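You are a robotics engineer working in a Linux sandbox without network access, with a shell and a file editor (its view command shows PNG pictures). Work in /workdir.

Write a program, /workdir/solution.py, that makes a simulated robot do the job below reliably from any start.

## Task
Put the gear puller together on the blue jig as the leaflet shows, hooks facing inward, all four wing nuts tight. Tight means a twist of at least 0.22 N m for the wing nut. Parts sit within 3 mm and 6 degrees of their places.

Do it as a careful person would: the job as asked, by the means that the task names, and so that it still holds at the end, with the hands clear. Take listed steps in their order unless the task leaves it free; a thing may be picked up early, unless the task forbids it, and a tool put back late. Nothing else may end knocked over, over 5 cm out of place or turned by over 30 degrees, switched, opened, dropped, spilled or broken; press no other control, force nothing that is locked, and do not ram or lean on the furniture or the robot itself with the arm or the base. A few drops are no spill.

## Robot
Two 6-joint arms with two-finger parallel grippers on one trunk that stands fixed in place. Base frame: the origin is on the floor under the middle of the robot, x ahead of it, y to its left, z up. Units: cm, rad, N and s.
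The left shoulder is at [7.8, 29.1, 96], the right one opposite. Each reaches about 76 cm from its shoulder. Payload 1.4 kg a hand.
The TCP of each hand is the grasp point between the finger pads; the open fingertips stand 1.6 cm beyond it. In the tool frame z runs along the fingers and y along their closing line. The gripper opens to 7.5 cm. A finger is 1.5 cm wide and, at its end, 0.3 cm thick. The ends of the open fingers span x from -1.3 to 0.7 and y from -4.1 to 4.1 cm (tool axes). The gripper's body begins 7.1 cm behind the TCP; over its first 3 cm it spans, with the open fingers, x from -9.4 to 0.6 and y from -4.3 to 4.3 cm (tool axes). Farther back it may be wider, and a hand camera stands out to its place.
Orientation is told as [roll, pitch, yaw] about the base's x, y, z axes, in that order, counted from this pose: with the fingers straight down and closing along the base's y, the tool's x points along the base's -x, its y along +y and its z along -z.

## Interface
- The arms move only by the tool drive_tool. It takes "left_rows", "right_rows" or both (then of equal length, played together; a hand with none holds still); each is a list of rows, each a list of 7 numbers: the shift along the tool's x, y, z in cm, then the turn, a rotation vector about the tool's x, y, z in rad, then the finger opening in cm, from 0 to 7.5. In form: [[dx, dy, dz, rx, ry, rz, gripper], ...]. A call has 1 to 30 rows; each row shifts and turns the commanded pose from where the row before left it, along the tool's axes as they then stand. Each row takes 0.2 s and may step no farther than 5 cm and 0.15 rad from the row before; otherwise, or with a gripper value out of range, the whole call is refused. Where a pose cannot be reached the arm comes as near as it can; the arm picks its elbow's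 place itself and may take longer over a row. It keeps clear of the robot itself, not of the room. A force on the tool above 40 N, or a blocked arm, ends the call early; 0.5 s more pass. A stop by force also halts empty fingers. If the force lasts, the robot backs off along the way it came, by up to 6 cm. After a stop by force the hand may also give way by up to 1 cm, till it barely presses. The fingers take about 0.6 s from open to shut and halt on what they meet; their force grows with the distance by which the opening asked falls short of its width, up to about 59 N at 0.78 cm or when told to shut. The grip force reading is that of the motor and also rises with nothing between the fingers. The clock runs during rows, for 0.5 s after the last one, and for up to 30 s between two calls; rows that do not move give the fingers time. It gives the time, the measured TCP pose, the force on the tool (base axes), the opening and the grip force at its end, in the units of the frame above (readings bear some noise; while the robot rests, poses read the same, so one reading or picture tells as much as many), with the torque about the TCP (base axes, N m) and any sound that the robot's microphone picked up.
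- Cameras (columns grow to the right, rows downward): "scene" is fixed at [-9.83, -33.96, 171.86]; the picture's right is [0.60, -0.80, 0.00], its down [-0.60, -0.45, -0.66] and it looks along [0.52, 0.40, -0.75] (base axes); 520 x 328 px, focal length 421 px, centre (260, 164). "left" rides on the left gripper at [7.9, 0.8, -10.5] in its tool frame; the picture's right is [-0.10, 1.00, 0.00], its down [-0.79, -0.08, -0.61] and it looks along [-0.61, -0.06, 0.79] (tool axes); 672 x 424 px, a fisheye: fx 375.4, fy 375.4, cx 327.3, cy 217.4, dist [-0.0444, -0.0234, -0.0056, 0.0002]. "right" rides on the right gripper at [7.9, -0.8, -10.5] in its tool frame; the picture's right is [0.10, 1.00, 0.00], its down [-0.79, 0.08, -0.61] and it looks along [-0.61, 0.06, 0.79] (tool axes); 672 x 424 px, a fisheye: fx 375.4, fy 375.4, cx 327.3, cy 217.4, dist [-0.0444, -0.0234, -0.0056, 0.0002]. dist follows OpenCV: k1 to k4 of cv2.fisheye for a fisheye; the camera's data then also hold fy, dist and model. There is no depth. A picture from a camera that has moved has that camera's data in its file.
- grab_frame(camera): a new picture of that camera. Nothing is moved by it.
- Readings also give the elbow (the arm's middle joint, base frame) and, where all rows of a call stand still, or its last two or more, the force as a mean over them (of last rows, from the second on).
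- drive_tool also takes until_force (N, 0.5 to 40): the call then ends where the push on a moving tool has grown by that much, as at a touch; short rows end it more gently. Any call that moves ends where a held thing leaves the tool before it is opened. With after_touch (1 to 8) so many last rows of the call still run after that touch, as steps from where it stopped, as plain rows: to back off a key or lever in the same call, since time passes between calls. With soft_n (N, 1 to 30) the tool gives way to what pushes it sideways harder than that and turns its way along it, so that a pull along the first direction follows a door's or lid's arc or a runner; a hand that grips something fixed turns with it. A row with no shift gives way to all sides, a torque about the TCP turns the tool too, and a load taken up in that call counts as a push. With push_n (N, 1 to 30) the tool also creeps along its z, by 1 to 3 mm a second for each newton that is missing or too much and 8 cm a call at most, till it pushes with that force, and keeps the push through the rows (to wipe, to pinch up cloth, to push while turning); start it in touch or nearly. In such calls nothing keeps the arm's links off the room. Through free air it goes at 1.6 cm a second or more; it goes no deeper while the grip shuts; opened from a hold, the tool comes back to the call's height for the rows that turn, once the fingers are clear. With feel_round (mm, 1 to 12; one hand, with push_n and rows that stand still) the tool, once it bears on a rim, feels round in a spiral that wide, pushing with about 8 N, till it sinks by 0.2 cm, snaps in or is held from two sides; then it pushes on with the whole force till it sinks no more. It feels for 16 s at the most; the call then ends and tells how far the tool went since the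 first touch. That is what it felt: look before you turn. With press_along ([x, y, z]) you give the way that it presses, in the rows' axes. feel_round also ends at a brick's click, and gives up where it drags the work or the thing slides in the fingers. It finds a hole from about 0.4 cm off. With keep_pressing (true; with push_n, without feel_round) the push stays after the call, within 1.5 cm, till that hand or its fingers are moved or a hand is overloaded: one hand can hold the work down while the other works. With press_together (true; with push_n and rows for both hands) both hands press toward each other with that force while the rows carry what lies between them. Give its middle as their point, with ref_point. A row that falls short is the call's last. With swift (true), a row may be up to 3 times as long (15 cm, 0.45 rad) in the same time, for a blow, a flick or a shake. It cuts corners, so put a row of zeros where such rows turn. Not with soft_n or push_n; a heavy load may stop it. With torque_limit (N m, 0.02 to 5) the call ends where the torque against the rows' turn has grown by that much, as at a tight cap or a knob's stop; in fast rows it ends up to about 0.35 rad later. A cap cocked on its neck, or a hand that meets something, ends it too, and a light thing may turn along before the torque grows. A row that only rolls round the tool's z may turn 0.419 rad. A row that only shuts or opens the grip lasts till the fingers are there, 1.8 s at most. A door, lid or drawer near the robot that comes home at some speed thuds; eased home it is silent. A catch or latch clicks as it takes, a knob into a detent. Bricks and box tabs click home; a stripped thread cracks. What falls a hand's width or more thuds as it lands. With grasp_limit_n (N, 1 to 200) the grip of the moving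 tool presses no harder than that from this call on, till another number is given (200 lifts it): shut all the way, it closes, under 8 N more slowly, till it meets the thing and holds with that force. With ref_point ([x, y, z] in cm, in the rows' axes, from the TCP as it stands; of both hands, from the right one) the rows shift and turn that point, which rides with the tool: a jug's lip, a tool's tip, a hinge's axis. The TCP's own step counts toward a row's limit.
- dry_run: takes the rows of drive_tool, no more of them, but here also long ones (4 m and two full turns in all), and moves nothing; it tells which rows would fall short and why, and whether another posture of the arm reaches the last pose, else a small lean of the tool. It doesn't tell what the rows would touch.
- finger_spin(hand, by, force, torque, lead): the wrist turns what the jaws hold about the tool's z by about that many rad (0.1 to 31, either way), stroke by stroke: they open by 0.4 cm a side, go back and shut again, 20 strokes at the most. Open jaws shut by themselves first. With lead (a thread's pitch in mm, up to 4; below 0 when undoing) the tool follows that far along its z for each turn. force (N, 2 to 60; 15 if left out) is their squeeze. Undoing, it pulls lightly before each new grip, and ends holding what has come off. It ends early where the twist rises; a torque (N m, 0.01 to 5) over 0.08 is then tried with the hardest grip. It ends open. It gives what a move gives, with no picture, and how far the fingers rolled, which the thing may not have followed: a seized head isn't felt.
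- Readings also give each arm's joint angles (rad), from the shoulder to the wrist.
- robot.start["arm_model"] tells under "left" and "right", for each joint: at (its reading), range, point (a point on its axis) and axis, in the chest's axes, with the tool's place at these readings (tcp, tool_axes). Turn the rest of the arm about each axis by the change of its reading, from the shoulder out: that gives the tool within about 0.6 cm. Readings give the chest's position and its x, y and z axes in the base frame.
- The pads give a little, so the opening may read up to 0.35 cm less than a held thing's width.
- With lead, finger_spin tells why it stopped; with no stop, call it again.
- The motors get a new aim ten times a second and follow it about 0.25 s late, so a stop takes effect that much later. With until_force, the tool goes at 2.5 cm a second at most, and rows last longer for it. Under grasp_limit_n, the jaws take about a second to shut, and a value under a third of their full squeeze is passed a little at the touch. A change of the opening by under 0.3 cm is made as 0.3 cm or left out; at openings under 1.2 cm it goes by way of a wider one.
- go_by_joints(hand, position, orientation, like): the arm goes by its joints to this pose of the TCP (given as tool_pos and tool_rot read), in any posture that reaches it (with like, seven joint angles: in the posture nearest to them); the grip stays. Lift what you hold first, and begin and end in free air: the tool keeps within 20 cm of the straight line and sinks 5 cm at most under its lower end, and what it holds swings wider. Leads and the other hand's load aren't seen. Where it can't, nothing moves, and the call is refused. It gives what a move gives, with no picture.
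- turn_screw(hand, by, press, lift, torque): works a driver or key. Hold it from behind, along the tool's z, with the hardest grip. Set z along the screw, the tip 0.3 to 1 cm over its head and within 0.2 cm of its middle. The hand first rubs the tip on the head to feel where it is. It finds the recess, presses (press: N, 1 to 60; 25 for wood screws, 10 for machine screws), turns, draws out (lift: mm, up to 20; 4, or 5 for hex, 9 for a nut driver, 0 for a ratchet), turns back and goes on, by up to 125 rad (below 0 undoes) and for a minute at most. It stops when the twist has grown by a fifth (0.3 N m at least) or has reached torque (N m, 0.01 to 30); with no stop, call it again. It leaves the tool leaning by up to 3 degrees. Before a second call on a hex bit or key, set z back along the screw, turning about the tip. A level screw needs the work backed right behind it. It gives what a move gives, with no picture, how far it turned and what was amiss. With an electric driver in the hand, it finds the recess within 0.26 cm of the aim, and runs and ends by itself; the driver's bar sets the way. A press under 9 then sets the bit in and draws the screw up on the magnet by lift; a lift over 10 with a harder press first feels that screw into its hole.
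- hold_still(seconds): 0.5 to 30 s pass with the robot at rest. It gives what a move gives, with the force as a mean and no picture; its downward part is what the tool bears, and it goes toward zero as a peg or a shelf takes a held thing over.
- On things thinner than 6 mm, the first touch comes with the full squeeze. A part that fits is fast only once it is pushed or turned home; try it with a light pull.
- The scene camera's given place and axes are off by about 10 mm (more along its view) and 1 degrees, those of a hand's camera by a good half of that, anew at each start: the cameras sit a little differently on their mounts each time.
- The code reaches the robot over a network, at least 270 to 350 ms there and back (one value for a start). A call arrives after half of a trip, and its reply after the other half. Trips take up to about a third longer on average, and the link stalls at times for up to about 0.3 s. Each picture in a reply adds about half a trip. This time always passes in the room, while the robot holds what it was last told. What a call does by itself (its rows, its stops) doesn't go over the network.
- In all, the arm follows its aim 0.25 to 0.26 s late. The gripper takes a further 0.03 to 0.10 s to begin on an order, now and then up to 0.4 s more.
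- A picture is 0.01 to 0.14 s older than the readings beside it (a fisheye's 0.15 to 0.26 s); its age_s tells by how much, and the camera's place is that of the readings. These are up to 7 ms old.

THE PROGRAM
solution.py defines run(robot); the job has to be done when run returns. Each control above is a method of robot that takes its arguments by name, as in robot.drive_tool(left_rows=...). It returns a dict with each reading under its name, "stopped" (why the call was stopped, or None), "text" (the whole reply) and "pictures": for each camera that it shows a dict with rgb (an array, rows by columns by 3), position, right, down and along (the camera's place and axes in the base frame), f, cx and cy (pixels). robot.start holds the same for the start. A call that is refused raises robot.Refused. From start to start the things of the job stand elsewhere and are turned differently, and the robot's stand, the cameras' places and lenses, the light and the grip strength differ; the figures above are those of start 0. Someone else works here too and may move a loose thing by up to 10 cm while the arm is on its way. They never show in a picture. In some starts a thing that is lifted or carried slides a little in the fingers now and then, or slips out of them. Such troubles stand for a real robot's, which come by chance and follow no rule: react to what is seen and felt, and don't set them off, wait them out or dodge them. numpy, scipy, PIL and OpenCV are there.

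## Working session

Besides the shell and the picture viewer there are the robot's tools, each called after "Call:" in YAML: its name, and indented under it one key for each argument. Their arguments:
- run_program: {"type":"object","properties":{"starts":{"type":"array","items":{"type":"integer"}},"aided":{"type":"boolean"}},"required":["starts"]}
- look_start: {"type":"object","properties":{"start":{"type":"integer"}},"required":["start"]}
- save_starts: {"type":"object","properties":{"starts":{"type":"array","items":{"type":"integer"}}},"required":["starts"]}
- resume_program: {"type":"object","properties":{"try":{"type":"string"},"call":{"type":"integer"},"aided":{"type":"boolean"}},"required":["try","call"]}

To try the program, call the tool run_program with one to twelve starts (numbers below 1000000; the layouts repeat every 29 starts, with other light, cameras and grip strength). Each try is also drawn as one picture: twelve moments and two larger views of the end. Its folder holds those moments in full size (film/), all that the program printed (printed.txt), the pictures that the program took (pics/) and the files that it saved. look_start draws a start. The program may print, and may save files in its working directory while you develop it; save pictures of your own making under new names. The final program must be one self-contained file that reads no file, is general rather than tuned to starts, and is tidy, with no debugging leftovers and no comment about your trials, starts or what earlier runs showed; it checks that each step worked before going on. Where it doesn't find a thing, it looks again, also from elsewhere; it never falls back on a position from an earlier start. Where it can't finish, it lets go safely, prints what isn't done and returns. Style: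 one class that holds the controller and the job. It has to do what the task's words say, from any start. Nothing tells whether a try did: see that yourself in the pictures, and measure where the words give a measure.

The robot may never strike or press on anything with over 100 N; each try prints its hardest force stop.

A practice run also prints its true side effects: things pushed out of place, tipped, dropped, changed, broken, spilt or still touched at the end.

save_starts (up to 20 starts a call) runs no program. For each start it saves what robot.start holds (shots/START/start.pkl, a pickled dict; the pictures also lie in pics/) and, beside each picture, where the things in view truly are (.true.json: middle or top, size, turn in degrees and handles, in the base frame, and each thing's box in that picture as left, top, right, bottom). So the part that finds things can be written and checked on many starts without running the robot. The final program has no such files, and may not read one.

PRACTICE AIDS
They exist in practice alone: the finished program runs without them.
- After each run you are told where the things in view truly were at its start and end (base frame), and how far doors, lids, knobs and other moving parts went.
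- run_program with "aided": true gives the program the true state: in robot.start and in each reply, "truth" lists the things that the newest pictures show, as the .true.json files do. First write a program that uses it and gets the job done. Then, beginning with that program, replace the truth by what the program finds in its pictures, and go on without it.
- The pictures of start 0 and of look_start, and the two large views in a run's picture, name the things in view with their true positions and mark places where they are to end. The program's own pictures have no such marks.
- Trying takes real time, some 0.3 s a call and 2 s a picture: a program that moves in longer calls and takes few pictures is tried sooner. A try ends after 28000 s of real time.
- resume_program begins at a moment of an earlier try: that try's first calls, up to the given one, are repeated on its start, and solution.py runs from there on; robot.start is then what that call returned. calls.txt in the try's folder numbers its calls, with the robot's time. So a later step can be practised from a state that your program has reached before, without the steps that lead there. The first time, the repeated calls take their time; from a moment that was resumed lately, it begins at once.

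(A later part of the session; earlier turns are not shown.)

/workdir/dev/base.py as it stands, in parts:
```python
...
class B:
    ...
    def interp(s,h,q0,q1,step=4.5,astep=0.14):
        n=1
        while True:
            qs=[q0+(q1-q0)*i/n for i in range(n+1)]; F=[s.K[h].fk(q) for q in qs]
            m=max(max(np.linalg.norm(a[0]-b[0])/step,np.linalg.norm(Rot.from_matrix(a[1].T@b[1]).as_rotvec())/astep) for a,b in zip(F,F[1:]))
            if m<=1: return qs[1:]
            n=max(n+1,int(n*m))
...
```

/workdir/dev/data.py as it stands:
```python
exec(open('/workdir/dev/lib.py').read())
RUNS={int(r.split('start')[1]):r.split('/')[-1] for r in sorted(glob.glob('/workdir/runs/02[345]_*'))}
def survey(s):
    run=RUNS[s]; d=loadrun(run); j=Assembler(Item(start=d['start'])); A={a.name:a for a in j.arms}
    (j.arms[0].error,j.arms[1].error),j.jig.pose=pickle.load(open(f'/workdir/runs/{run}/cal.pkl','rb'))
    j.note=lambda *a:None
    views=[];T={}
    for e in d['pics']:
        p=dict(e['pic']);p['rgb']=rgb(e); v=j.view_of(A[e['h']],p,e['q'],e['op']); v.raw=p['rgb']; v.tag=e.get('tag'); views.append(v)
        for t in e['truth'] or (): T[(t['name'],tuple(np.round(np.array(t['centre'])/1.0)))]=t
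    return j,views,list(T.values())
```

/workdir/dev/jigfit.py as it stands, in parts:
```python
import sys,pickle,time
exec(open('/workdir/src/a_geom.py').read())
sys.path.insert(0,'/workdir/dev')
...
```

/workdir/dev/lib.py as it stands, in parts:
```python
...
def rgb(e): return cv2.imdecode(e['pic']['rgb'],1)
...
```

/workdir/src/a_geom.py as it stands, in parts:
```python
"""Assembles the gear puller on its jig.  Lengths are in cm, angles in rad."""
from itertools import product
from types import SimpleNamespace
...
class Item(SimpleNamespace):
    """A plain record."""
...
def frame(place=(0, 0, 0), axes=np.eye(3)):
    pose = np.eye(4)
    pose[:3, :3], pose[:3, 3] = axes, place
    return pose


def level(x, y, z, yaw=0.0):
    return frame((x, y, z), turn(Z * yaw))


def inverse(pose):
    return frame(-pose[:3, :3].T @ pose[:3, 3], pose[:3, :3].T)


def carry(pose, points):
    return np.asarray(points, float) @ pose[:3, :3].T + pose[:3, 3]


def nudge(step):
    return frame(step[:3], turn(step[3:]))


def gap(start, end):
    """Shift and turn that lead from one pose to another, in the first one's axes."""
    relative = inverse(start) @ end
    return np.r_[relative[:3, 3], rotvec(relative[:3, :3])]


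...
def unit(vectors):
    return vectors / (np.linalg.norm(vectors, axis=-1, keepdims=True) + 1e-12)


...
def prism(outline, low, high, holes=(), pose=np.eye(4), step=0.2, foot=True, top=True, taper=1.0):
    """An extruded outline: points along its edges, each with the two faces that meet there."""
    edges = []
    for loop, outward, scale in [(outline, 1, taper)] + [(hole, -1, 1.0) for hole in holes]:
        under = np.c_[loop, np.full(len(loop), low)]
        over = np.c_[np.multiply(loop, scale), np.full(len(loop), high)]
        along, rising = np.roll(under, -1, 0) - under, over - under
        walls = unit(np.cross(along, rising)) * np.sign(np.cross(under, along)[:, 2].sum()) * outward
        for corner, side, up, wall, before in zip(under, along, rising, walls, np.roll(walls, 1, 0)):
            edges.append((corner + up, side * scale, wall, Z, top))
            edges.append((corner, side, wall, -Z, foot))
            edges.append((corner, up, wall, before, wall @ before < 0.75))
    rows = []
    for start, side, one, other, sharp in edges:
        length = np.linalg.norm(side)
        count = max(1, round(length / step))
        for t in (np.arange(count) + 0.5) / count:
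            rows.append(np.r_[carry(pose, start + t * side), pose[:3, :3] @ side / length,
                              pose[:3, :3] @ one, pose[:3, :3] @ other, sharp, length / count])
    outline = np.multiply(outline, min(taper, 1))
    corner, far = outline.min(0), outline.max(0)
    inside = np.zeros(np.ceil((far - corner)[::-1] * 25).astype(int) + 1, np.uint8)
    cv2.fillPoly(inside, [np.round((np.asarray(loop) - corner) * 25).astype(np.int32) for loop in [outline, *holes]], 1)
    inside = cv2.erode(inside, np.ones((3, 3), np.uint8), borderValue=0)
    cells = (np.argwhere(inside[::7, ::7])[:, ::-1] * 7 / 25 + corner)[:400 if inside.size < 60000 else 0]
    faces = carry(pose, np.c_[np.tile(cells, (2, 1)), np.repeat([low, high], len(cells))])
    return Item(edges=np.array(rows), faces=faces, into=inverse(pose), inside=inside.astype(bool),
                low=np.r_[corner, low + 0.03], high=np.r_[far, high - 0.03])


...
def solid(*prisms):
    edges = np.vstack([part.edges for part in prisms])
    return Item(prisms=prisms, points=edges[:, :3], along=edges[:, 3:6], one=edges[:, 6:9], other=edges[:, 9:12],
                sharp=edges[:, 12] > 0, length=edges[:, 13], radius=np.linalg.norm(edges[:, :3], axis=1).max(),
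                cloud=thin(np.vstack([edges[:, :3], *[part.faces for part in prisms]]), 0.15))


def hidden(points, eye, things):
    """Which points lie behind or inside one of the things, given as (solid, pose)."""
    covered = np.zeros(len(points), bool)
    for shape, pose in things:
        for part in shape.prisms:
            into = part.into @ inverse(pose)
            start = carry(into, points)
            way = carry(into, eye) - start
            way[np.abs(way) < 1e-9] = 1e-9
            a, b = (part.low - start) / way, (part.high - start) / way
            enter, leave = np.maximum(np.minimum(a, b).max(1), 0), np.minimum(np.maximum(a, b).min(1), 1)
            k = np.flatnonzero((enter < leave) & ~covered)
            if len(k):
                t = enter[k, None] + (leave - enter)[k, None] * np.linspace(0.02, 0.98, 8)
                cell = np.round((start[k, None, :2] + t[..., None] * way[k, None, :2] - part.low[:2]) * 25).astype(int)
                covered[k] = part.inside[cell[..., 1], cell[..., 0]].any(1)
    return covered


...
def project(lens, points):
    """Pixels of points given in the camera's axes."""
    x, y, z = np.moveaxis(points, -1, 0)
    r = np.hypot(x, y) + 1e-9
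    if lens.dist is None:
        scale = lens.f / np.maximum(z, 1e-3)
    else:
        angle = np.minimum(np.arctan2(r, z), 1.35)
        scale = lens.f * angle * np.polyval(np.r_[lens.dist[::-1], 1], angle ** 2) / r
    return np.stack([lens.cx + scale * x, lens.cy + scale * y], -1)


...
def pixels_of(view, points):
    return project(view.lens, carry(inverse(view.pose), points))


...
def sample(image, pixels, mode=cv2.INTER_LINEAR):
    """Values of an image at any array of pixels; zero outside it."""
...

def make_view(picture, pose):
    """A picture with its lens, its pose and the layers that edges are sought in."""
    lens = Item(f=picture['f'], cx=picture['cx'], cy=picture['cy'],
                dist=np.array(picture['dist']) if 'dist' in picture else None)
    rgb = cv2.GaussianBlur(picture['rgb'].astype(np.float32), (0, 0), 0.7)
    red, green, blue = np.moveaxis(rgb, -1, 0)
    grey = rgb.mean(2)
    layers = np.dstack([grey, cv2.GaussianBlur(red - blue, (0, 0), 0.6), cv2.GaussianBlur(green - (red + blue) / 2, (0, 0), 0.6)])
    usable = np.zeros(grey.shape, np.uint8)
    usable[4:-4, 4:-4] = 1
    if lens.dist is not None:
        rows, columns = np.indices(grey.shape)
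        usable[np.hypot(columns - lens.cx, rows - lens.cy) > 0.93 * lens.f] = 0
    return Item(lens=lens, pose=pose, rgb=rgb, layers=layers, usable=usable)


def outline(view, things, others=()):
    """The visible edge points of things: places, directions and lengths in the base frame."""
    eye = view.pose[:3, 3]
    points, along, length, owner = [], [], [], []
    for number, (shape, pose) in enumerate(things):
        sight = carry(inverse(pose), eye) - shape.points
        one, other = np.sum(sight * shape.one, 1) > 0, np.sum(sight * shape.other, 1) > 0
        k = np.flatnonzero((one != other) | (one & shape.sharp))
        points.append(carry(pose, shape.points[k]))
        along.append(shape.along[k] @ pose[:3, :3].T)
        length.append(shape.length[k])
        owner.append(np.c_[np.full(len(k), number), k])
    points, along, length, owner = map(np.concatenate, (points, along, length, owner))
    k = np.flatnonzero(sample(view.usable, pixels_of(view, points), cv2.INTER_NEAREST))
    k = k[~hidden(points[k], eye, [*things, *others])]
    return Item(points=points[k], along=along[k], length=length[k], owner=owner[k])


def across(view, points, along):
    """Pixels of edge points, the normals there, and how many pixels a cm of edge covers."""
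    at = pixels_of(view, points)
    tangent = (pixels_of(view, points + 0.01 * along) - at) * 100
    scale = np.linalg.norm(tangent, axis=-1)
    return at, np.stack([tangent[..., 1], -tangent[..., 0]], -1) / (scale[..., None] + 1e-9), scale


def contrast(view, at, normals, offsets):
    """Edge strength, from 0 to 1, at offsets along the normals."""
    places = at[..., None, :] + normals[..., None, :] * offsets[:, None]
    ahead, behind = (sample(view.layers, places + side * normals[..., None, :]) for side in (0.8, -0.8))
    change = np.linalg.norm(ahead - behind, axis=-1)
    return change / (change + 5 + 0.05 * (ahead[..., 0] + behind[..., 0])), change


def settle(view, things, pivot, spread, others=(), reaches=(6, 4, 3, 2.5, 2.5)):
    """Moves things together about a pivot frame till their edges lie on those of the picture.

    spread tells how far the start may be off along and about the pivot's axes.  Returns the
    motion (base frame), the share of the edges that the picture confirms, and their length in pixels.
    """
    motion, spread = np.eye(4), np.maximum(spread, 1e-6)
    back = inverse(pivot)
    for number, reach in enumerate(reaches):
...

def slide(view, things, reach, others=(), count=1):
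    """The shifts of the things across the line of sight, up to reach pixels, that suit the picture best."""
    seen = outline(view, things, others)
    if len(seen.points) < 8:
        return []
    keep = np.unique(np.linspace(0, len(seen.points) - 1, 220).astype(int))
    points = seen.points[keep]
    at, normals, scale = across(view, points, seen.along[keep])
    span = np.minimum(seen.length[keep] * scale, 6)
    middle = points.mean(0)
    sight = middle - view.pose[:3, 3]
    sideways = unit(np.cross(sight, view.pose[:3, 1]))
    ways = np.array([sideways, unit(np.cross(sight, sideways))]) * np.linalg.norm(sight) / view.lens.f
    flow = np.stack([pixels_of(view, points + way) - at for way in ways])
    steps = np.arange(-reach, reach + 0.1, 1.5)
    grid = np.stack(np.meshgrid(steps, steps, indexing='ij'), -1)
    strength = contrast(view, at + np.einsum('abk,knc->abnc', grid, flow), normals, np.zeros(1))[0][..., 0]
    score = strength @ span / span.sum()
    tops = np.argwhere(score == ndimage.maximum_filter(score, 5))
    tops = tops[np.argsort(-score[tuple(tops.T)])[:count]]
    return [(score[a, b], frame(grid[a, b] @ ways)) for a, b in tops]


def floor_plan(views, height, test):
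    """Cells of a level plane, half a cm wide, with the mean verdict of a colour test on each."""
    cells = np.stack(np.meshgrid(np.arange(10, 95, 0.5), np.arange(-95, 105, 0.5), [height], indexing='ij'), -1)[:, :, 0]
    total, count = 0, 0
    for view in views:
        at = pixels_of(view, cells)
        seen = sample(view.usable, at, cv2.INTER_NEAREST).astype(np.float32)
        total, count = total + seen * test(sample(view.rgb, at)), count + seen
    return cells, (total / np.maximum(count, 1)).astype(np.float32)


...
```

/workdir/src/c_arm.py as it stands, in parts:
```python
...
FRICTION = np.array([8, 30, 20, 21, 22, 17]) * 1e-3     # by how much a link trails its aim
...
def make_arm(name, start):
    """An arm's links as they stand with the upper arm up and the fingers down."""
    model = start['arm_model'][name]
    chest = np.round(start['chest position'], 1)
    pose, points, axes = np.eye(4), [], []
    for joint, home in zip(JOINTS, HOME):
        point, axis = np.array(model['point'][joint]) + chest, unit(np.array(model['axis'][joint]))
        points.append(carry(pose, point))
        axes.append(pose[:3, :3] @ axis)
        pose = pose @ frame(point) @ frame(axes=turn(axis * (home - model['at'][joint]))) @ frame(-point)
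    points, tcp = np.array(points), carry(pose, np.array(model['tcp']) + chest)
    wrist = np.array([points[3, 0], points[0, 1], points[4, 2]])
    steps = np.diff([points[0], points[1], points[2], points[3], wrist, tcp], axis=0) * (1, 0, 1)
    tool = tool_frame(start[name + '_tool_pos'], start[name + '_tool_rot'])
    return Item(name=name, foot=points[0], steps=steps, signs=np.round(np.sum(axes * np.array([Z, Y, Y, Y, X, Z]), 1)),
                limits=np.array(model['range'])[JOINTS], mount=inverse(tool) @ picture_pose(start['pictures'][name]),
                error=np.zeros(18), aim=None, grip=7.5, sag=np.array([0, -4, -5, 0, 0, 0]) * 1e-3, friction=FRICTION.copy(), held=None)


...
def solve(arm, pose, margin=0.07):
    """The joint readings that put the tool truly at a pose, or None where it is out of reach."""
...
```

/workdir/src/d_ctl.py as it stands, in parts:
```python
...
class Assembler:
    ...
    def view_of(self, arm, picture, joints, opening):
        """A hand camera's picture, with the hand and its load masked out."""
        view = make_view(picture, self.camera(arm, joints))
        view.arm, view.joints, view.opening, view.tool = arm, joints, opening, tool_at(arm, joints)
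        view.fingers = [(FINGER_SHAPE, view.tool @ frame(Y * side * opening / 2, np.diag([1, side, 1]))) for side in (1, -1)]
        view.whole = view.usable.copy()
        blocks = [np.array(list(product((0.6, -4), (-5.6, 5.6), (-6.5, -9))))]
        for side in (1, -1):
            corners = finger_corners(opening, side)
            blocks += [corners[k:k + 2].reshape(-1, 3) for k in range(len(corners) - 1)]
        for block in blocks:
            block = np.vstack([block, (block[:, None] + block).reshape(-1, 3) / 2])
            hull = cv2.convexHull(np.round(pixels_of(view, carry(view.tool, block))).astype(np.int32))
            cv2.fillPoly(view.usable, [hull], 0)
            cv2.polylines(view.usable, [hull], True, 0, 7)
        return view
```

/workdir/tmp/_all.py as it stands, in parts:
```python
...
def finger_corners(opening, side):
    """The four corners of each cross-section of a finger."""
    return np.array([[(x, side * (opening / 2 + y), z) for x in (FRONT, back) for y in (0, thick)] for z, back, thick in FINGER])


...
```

View /workdir/tmp/a.png

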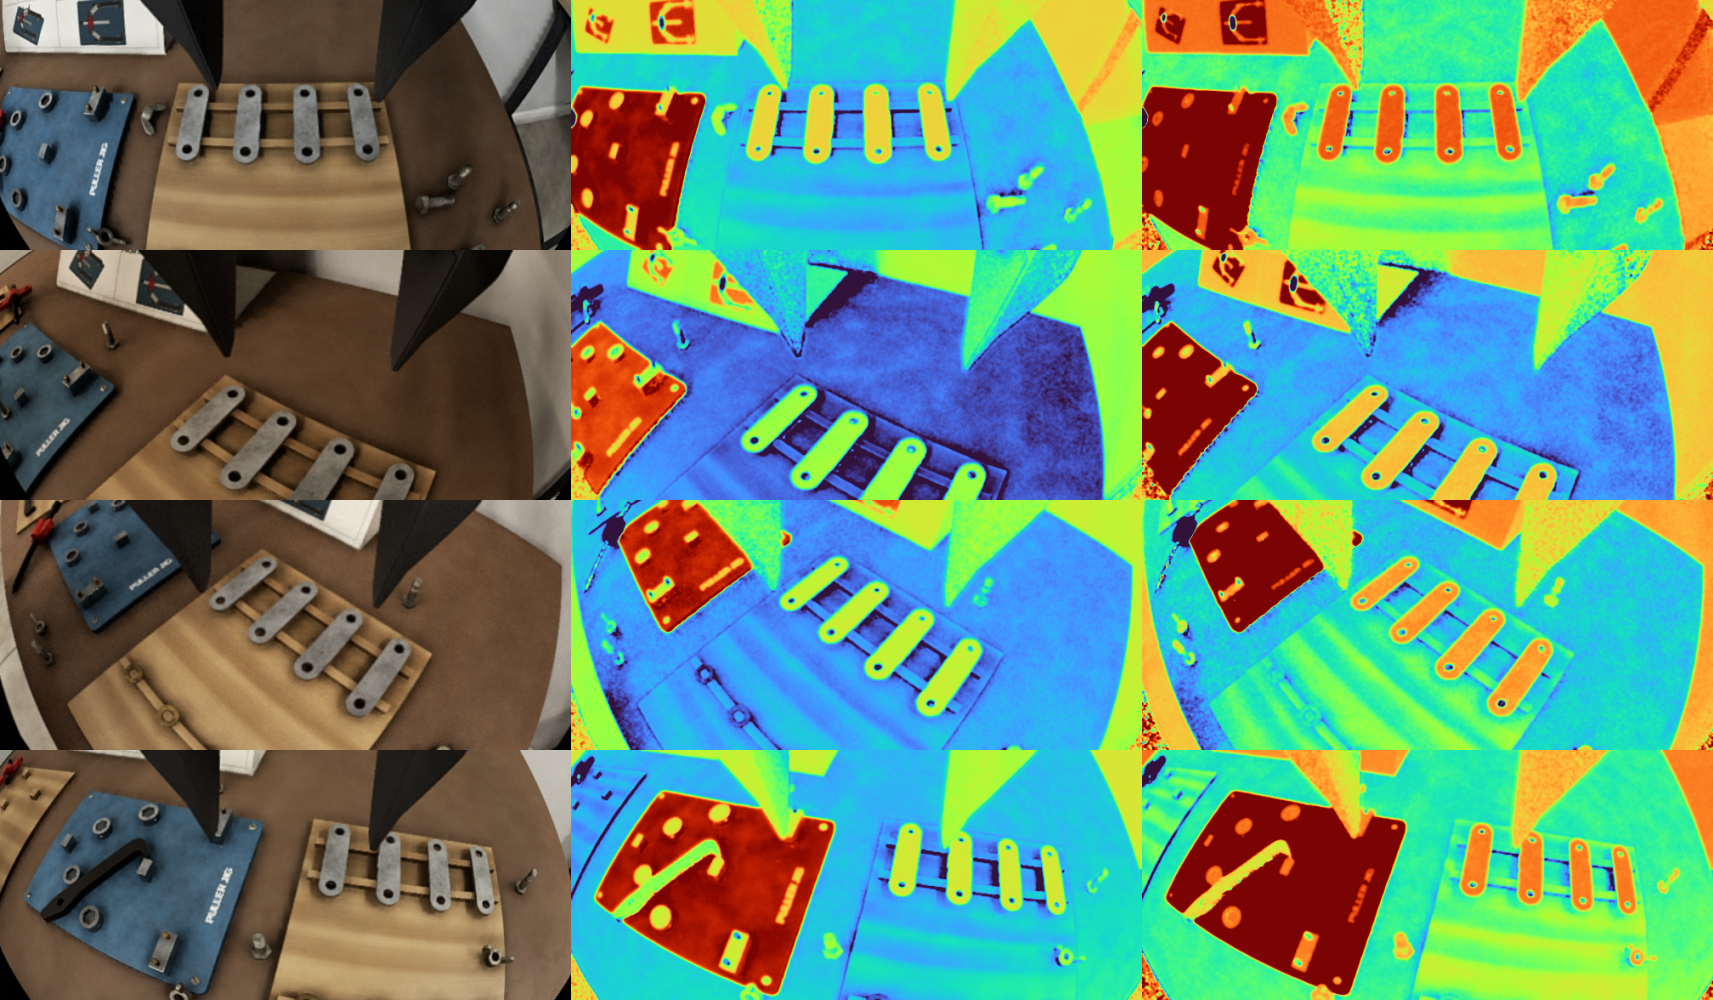

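```bash
cd /workdir; python3 - <<'EOF'
s=open('src/a_geom.py').read()
s=s.replace('''    edges = []
    for loop, outward, scale in''','''    edges = []
    corners = carry(pose, np.vstack([np.c_[outline, np.full(len(outline), low)], np.c_[outline * taper, np.full(len(outline), high)]]))
    for loop, outward, scale in''')
s=s.replace("return Item(edges=np.array(rows), faces=faces,","return Item(edges=np.array(rows), faces=faces, corners=corners,")
a=s.index('def settle('); b=s.index('def slide(')
s=s[:a]+'''def edge_offsets(view, points, along, reach):
    """Seeks the picture's edge across each edge point: pixels, normals, pixels per cm, offsets and strengths."""
    at, normals, scale = across(view, points, along)
    offsets = np.arange(-reach - 0.5, reach + 0.6, 0.5)
    strength, change = contrast(view, at, normals, offsets)
    peaks = (change[:, 1:-1] >= change[:, :-2]) & (change[:, 1:-1] > change[:, 2:])
    merit = peaks * strength[:, 1:-1] * np.exp(-0.5 * (offsets[1:-1] / reach) ** 2)
    k, best = np.arange(len(at)), merit.argmax(1) + 1
    before, top, after = change[k, best - 1], change[k, best], change[k, best + 1]
    found = offsets[best] + 0.25 * np.clip((before - after) / np.minimum(before - 2 * top + after, -1e-6), -1, 1)
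    return at, normals, scale, found, (merit.max(1) > 0) * strength[k, best]


def settle(views, shape, pose, pivot, spread, others=(), reaches=(6, 4, 3, 2.5, 2.5)):
    """Moves a shape about a pivot frame till its edges lie on those of the pictures.

    spread tells how far the start may be off along and about the pivot's axes.  Gives the pose,
    how uncertain it is, and the share of the edges that the pictures confirm.
    """
    spread, offset, moved = np.maximum(spread, 1e-6), inverse(pivot) @ pose, pivot
    steps = [np.eye(4)] + [nudge(step) for step in np.eye(6) * 1e-3]
    for number, reach in enumerate(reaches):
        if number % 2 == 0:
            visible = [(view, k) for view in views if len(k := outline(view, shape, moved @ offset, others)) >= 8]
        if not visible:
            return Item(pose=pose, match=0.0)
        columns = []
        for view, k in visible:
            points = np.array([carry(moved @ step @ offset, shape.points[k]) for step in steps])
            at, normals, scale, found, strength = edge_offsets(view, points[0], shape.along[k] @ (moved @ offset)[:3, :3].T, reach)
            slope = np.sum((pixels_of(view, points[1:]) - at) * normals, 2).T * 1e3 * spread
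            columns.append((slope, found, strength, shape.length[k] * scale))
        slope, found, strength, span = map(np.concatenate, zip(*columns))
        prior, step = gap(pivot, moved) / spread, np.zeros(6)
        for width in (reach, 0.5 * reach, 0.3 * reach):
            weight = strength ** 2 * np.minimum(span, 6) / 4 / (1 + ((found - slope @ step) / width) ** 2) ** 2 / len(visible) ** 0.5
            normal = (slope.T * weight) @ slope + np.eye(6)
            step = np.linalg.solve(normal, (slope.T * weight) @ found - prior)
        moved = moved @ nudge(step * spread)
    confirmed = np.clip(strength * 2.5 - 0.4, 0, 1) * np.exp(-0.5 * (found - slope @ step) ** 2)
    return Item(pose=moved @ offset, match=float(confirmed @ span / span.sum()), doubt=np.linalg.inv(normal) * np.outer(spread, spread))


'''+s[b:]
a=s.index('def outline('); b=s.index('def across(')
s=s[:a]+'''def outline(view, shape, pose, others=()):
    """Which of a shape's edge points show in a view."""
    eye = view.pose[:3, 3]
    sight = carry(inverse(pose), eye) - shape.points
    one, other = np.sum(sight * shape.one, 1) > 0, np.sum(sight * shape.other, 1) > 0
    k = np.flatnonzero((one != other) | (one & shape.sharp))
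    k = k[sample(view.usable, pixels_of(view, carry(pose, shape.points[k])), cv2.INTER_NEAREST) > 0]
    return k[~hidden(carry(pose, shape.points[k]), eye, [(shape, pose), *others])]


def paint(mask, view, corners, value, border=0):
    """Paints the picture of a convex body, widened by a border of pixels."""
    corners = corners if len(corners) > 12 else (corners[:, None] + corners).reshape(-1, 3) / 2
    hull = cv2.convexHull(np.round(pixels_of(view, corners)).astype(np.int32))
    cv2.fillPoly(mask, [hull], value)
    cv2.polylines(mask, [hull], True, value, 2 * border + 1)


'''+s[b:]
s=s.replace('''def slide(view, things, reach, others=(), count=1):
    """The shifts of the things across the line of sight, up to reach pixels, that suit the picture best."""
    seen = outline(view, things, others)
    if len(seen.points) < 8:
        return []
    keep = np.unique(np.linspace(0, len(seen.points) - 1, 220).astype(int))
    points = seen.points[keep]
    at, normals, scale = across(view, points, seen.along[keep])
    span = np.minimum(seen.length[keep] * scale, 6)''','''def slide(view, shape, pose, reach, others=(), count=1):
    """The shifts of a shape across the line of sight, up to reach pixels, that suit the picture best."""
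    k = outline(view, shape, pose, others)
    if len(k) < 8:
        return []
    k = k[np.unique(np.linspace(0, len(k) - 1, 220).astype(int))]
    points = carry(pose, shape.points[k])
    at, normals, scale = across(view, points, shape.along[k] @ pose[:3, :3].T)
    span = np.minimum(shape.length[k] * scale, 6)''')
s=s.replace("return [(score[a, b], frame(grid[a, b] @ ways)) for a, b in tops]","return [frame(grid[a, b] @ ways) for a, b in tops]")
# hidden: skip far things quickly
s=s.replace('''    for shape, pose in things:
        for part in shape.prisms:
            into = part.into @ inverse(pose)
            start = carry(into, points)
            way = carry(into, eye) - start
''','''    if not len(points):
        return covered
    middle = points.mean(0)
    sight, size = unit(eye - middle), np.linalg.norm(points - middle, axis=1).max()
    for shape, pose in things:
        apart = np.linalg.norm(np.cross(carry(pose, shape.balls[:, :3]) - middle, sight), axis=1)
        back = inverse(pose)
        for part in compress(shape.prisms, apart < shape.balls[:, 3] + size):
            into = part.into @ back
            start = carry(into, points)
            way = carry(into, eye) - start
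''')
s=s.replace('''    edges = np.vstack([part.edges for part in prisms])
    return Item(prisms=prisms,''','''    edges = np.vstack([part.edges for part in prisms])
    balls = [(*part.corners.mean(0), np.linalg.norm(part.corners - part.corners.mean(0), axis=1).max()) for part in prisms]
    return Item(prisms=prisms, balls=np.array(balls),''')
s=s.replace("from itertools import product","from itertools import compress, product")
a=s.index('def floor_plan')
s=s[:a]+'''# ---------------------------------------------------------------- the table from above

CELL = 0.4
CELLS = np.stack(np.meshgrid(np.arange(10, 95, CELL), np.arange(-95, 105, CELL), indexing='ij'), -1)


def cell_of(points):
    """The index of the cells under points."""
    index = np.round((points[..., :2] - CELLS[0, 0]) / CELL).astype(int)
    return tuple(np.moveaxis(np.clip(index, 0, np.subtract(CELLS.shape[:2], 1)), -1, 0))


def disc(radius):
    return (np.hypot(*np.ogrid[-int(radius):int(radius) + 1, -int(radius):int(radius) + 1]) <= radius).astype(np.uint8)


def gather(views, verdicts, points, prior=1e-3):
    """The mean of the views' verdicts, which are pairs of pictures of a value and its weight, at points."""
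    total, count = 0, prior
    for view, verdict in zip(views, verdicts):
        value, weight = np.moveaxis(sample(verdict, pixels_of(view, points)), -1, 0)
        weight = weight / (1 + (np.linalg.norm(points - view.pose[:3, 3], axis=-1) / 45) ** 6)
        total, count = total + weight * value, count + weight
    return (total / count).astype(np.float32)


def floor_plan(views, height, test):
    """The mean verdict of a colour test on each cell of a level plane."""
    verdicts = (np.dstack([test(view.rgb), view.usable]).astype(np.float32) for view in views)
    return gather(views, verdicts, np.dstack([CELLS, np.broadcast_to(height, CELLS.shape[:2])]))


def inside(pose, length, width, cells=CELLS):
    return np.all(np.abs((cells - pose[:2, 3]) @ pose[:2, :2]) < (length / 2, width / 2), -1)


def best_patch(verdict, length, width):
    """The level pose of the rectangle that gathers the best verdict, and its mean verdict."""
    options = []
    for yaw in np.radians(range(-24, 25, 2)):
        kernel = inside(level(0, 0, 0, yaw), length, width, np.moveaxis(np.mgrid[-56:57, -56:57], 0, -1) * CELL)
        score = cv2.filter2D(verdict.astype(np.float32), -1, kernel / kernel.sum(), borderType=cv2.BORDER_CONSTANT)
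        top = np.unravel_index(score.argmax(), score.shape)
        options.append((level(*CELLS[top], 0, yaw), score[top] - 0.02 * abs(yaw)))
    return max(options, key=lambda option: option[1])


def tint(rgb):
    """About -0.4 on wood, 0 on steel, 0.7 on the jig's blue and below -1 on the yoke's red."""
    return np.log(rgb + 2) @ np.float32([-1.4, 1, 0.4])


def yellowness(rgb):
    return np.log(rgb + 2) @ np.float32([-0.4, 1, -0.6])


def jig_colour(rgb):
    return np.interp(tint(rgb), (-0.2, -0.1, 0.3, 0.4), (-0.6, 0, 0, 1)) - 0.4 * (rgb.min(-1) > 170)
'''
s=s.replace('''def make_view(picture, pose):
    """A picture with its lens, its pose and the layers that edges are sought in."""
    lens = Item(f=picture['f'], cx=picture['cx'], cy=picture['cy'],
                dist=np.array(picture['dist']) if 'dist' in picture else None)''','''def make_view(picture, pose):
    """A picture with its lens, its pose and the layers that edges are sought in."""
    lens = Item(f=picture['f'], cx=picture['cx'], cy=picture['cy'], dist=np.array(picture['dist']))''')
s=s.replace('''    if lens.dist is not None:
        rows, columns = np.indices(grey.shape)
        usable[np.hypot(columns - lens.cx, rows - lens.cy) > 0.93 * lens.f] = 0
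''','''    rows, columns = np.indices(grey.shape)
    usable[np.hypot(columns - lens.cx, rows - lens.cy) > 0.93 * lens.f] = 0
''')
s=s.replace('''    if lens.dist is None:
        scale = lens.f / np.maximum(z, 1e-3)
    else:
        angle = np.minimum(np.arctan2(r, z), 1.35)
        scale = lens.f * angle * np.polyval(np.r_[lens.dist[::-1], 1], angle ** 2) / r
''','''    angle = np.minimum(np.arctan2(r, z), 1.35)
    scale = lens.f * angle * np.polyval([*lens.dist[::-1], 1], angle ** 2) / r
''')
s=s.replace('''    if lens.dist is None:
        return unit(np.concatenate([flat, np.ones_like(flat[..., :1])], -1))
''','')
open('src/a_geom.py','w').write(s)

s=open('src/d_ctl.py').read()
a=s.index("        blocks = [np.array(list(product((0.6, -4)")
s=s[:a]+'''        blocks = [np.array(list(product((0.6, -4), (-5.6, 5.6), (-6.5, -9))))]
        for side in (1, -1):
            corners = finger_corners(opening, side)
            blocks += [corners[k:k + 2].reshape(-1, 3) for k in range(len(corners) - 1)]
        for block in blocks:
            paint(view.usable, view, carry(view.tool, block), 0, 3)
        if arm.white is None:
            black = np.median(view.rgb[cv2.erode(view.whole - view.usable, disc(14)) > 0], axis=0) + 2
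            arm.white = black.mean() / black
        view.rgb *= arm.white
        return view
'''
open('src/d_ctl.py','w').write(s)
s=open('src/c_arm.py').read()
s=s.replace("friction=FRICTION.copy(), held=None)","friction=FRICTION.copy(), held=None,\n                white=None)")
open('src/c_arm.py','w').write(s)
EOF
cat > /tmp/t1.py <<'EOF'
exec(open('/workdir/dev/data.py').read())
for s in sorted(RUNS):
    j,V,T=survey(s); out=[]
    d=(CELLS-j.jig.pose[:2,3]); r=np.abs(d)
    for a in j.arms:
        vs=[v for v in V if v.arm is a and v.tag=='survey']
        W=floor_plan(vs,74.5,tint); Yl=floor_plan(vs,74.5,yellowness); side=1 if a.name=='left' else -1
        jig=(r<(8,11)).all(-1); tab=(np.abs(d-(-16,0))<(3,12)).all(-1); bo=(np.abs(d-(-2,33*side))<(8,6)).all(-1)
        out+=[np.median(W[m]) for m in (jig,tab,bo)]+[np.median(Yl[m]) for m in (tab,bo)]
    print(s,' '.join('%5.2f'%x for x in out),[t['size'] for t in T if t['name']=='leaflet'][:1])
EOF
python3 /tmp/t1.py
```

```text
0  0.63 -0.35 -0.36  0.05  0.13  0.66 -0.37 -0.32  0.05  0.14 []
1  0.60 -0.29 -0.40  0.03  0.12  0.66 -0.37 -0.35  0.05  0.12 [[42.0, 19.3, 26.5]]
2  0.56 -0.33 -0.41  0.03  0.12  0.62 -0.37 -0.33  0.04  0.11 []
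3  0.64 -0.29 -0.39  0.02  0.11  0.71 -0.41 -0.32  0.05  0.10 []
4  0.62 -0.34 -0.35  0.03  0.11  0.65 -0.38 -0.35  0.03  0.10 []
5  0.60 -0.30 -0.42  0.01  0.11  0.68 -0.33 -0.29  0.03  0.10 []
6  0.60 -0.32 -0.40  0.05  0.13  0.65 -0.37 -0.33  0.05  0.12 [[42.0, 19.3, 26.5]]
7  0.61 -0.33 -0.42  0.03  0.13  0.63 -0.46 -0.41  0.06  0.14 []
8  0.64 -0.30 -0.35  0.01  0.09  0.68 -0.35 -0.30  0.04  0.11 []
9  0.72 -0.32 -0.38  0.03  0.12  0.70 -0.37 -0.35  0.06  0.13 []
10  0.57 -0.32 -0.41  0.04  0.12  0.63 -0.37 -0.31  0.05  0.12 []
11  0.64 -0.31 -0.33  0.02  0.09  0.67 -0.38 -0.30  0.04  0.10 [[42.0, 19.3, 26.5]]
12  0.66 -0.31 -0.32  0.06  0.14  0.66 -0.35 -0.28  0.04  0.12 []
13  0.60 -0.46 -0.44  0.06  0.12  0.63 -0.35 -0.42  0.03  0.12 []
14  0.59 -0.34 -0.40  0.03  0.12  0.61 -0.38 -0.35  0.04  0.12 [[42.0, 19.3, 26.5]]
15  0.51 -0.29 -0.41  0.00  0.10  0.63 -0.44 -0.27  0.06  0.09 []
16  0.66 -0.47 -0.37  0.08  0.12  0.76 -0.27 -0.27  0.02  0.08 []
17  0.60 -0.33 -0.43  0.01  0.11  0.65 -0.38 -0.37  0.05  0.12 []
18  0.69 -0.36 -0.44  0.03  0.12  0.68 -0.41 -0.36  0.06  0.12 []
19  0.65 -0.39 -0.37  0.04  0.12  0.70 -0.34 -0.29  0.04  0.11 [[42.0, 19.3, 26.5]]
20  0.62 -0.27 -0.32  0.07  0.16  0.63 -0.44 -0.32  0.05  0.13 [[42.0, 19.3, 26.5]]
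21  0.66 -0.35 -0.43  0.04  0.12  0.67 -0.43 -0.36  0.06  0.13 []
23  0.57 -0.35 -0.36  0.05  0.14  0.64 -0.35 -0.25  0.05  0.12 []
25  0.60 -0.49 -0.50  0.05  0.12  0.53 -0.46 -0.54  0.04  0.13 []
26  0.63 -0.26 -0.32  0.00  0.10  0.66 -0.33 -0.24  0.04  0.12 []
27  0.57 -0.39 -0.44  0.04  0.12  0.59 -0.42 -0.44  0.05  0.12 []
28  0.64 -0.28 -0.33  0.01  0.10  0.69 -0.34 -0.31  0.03  0.10 []
```

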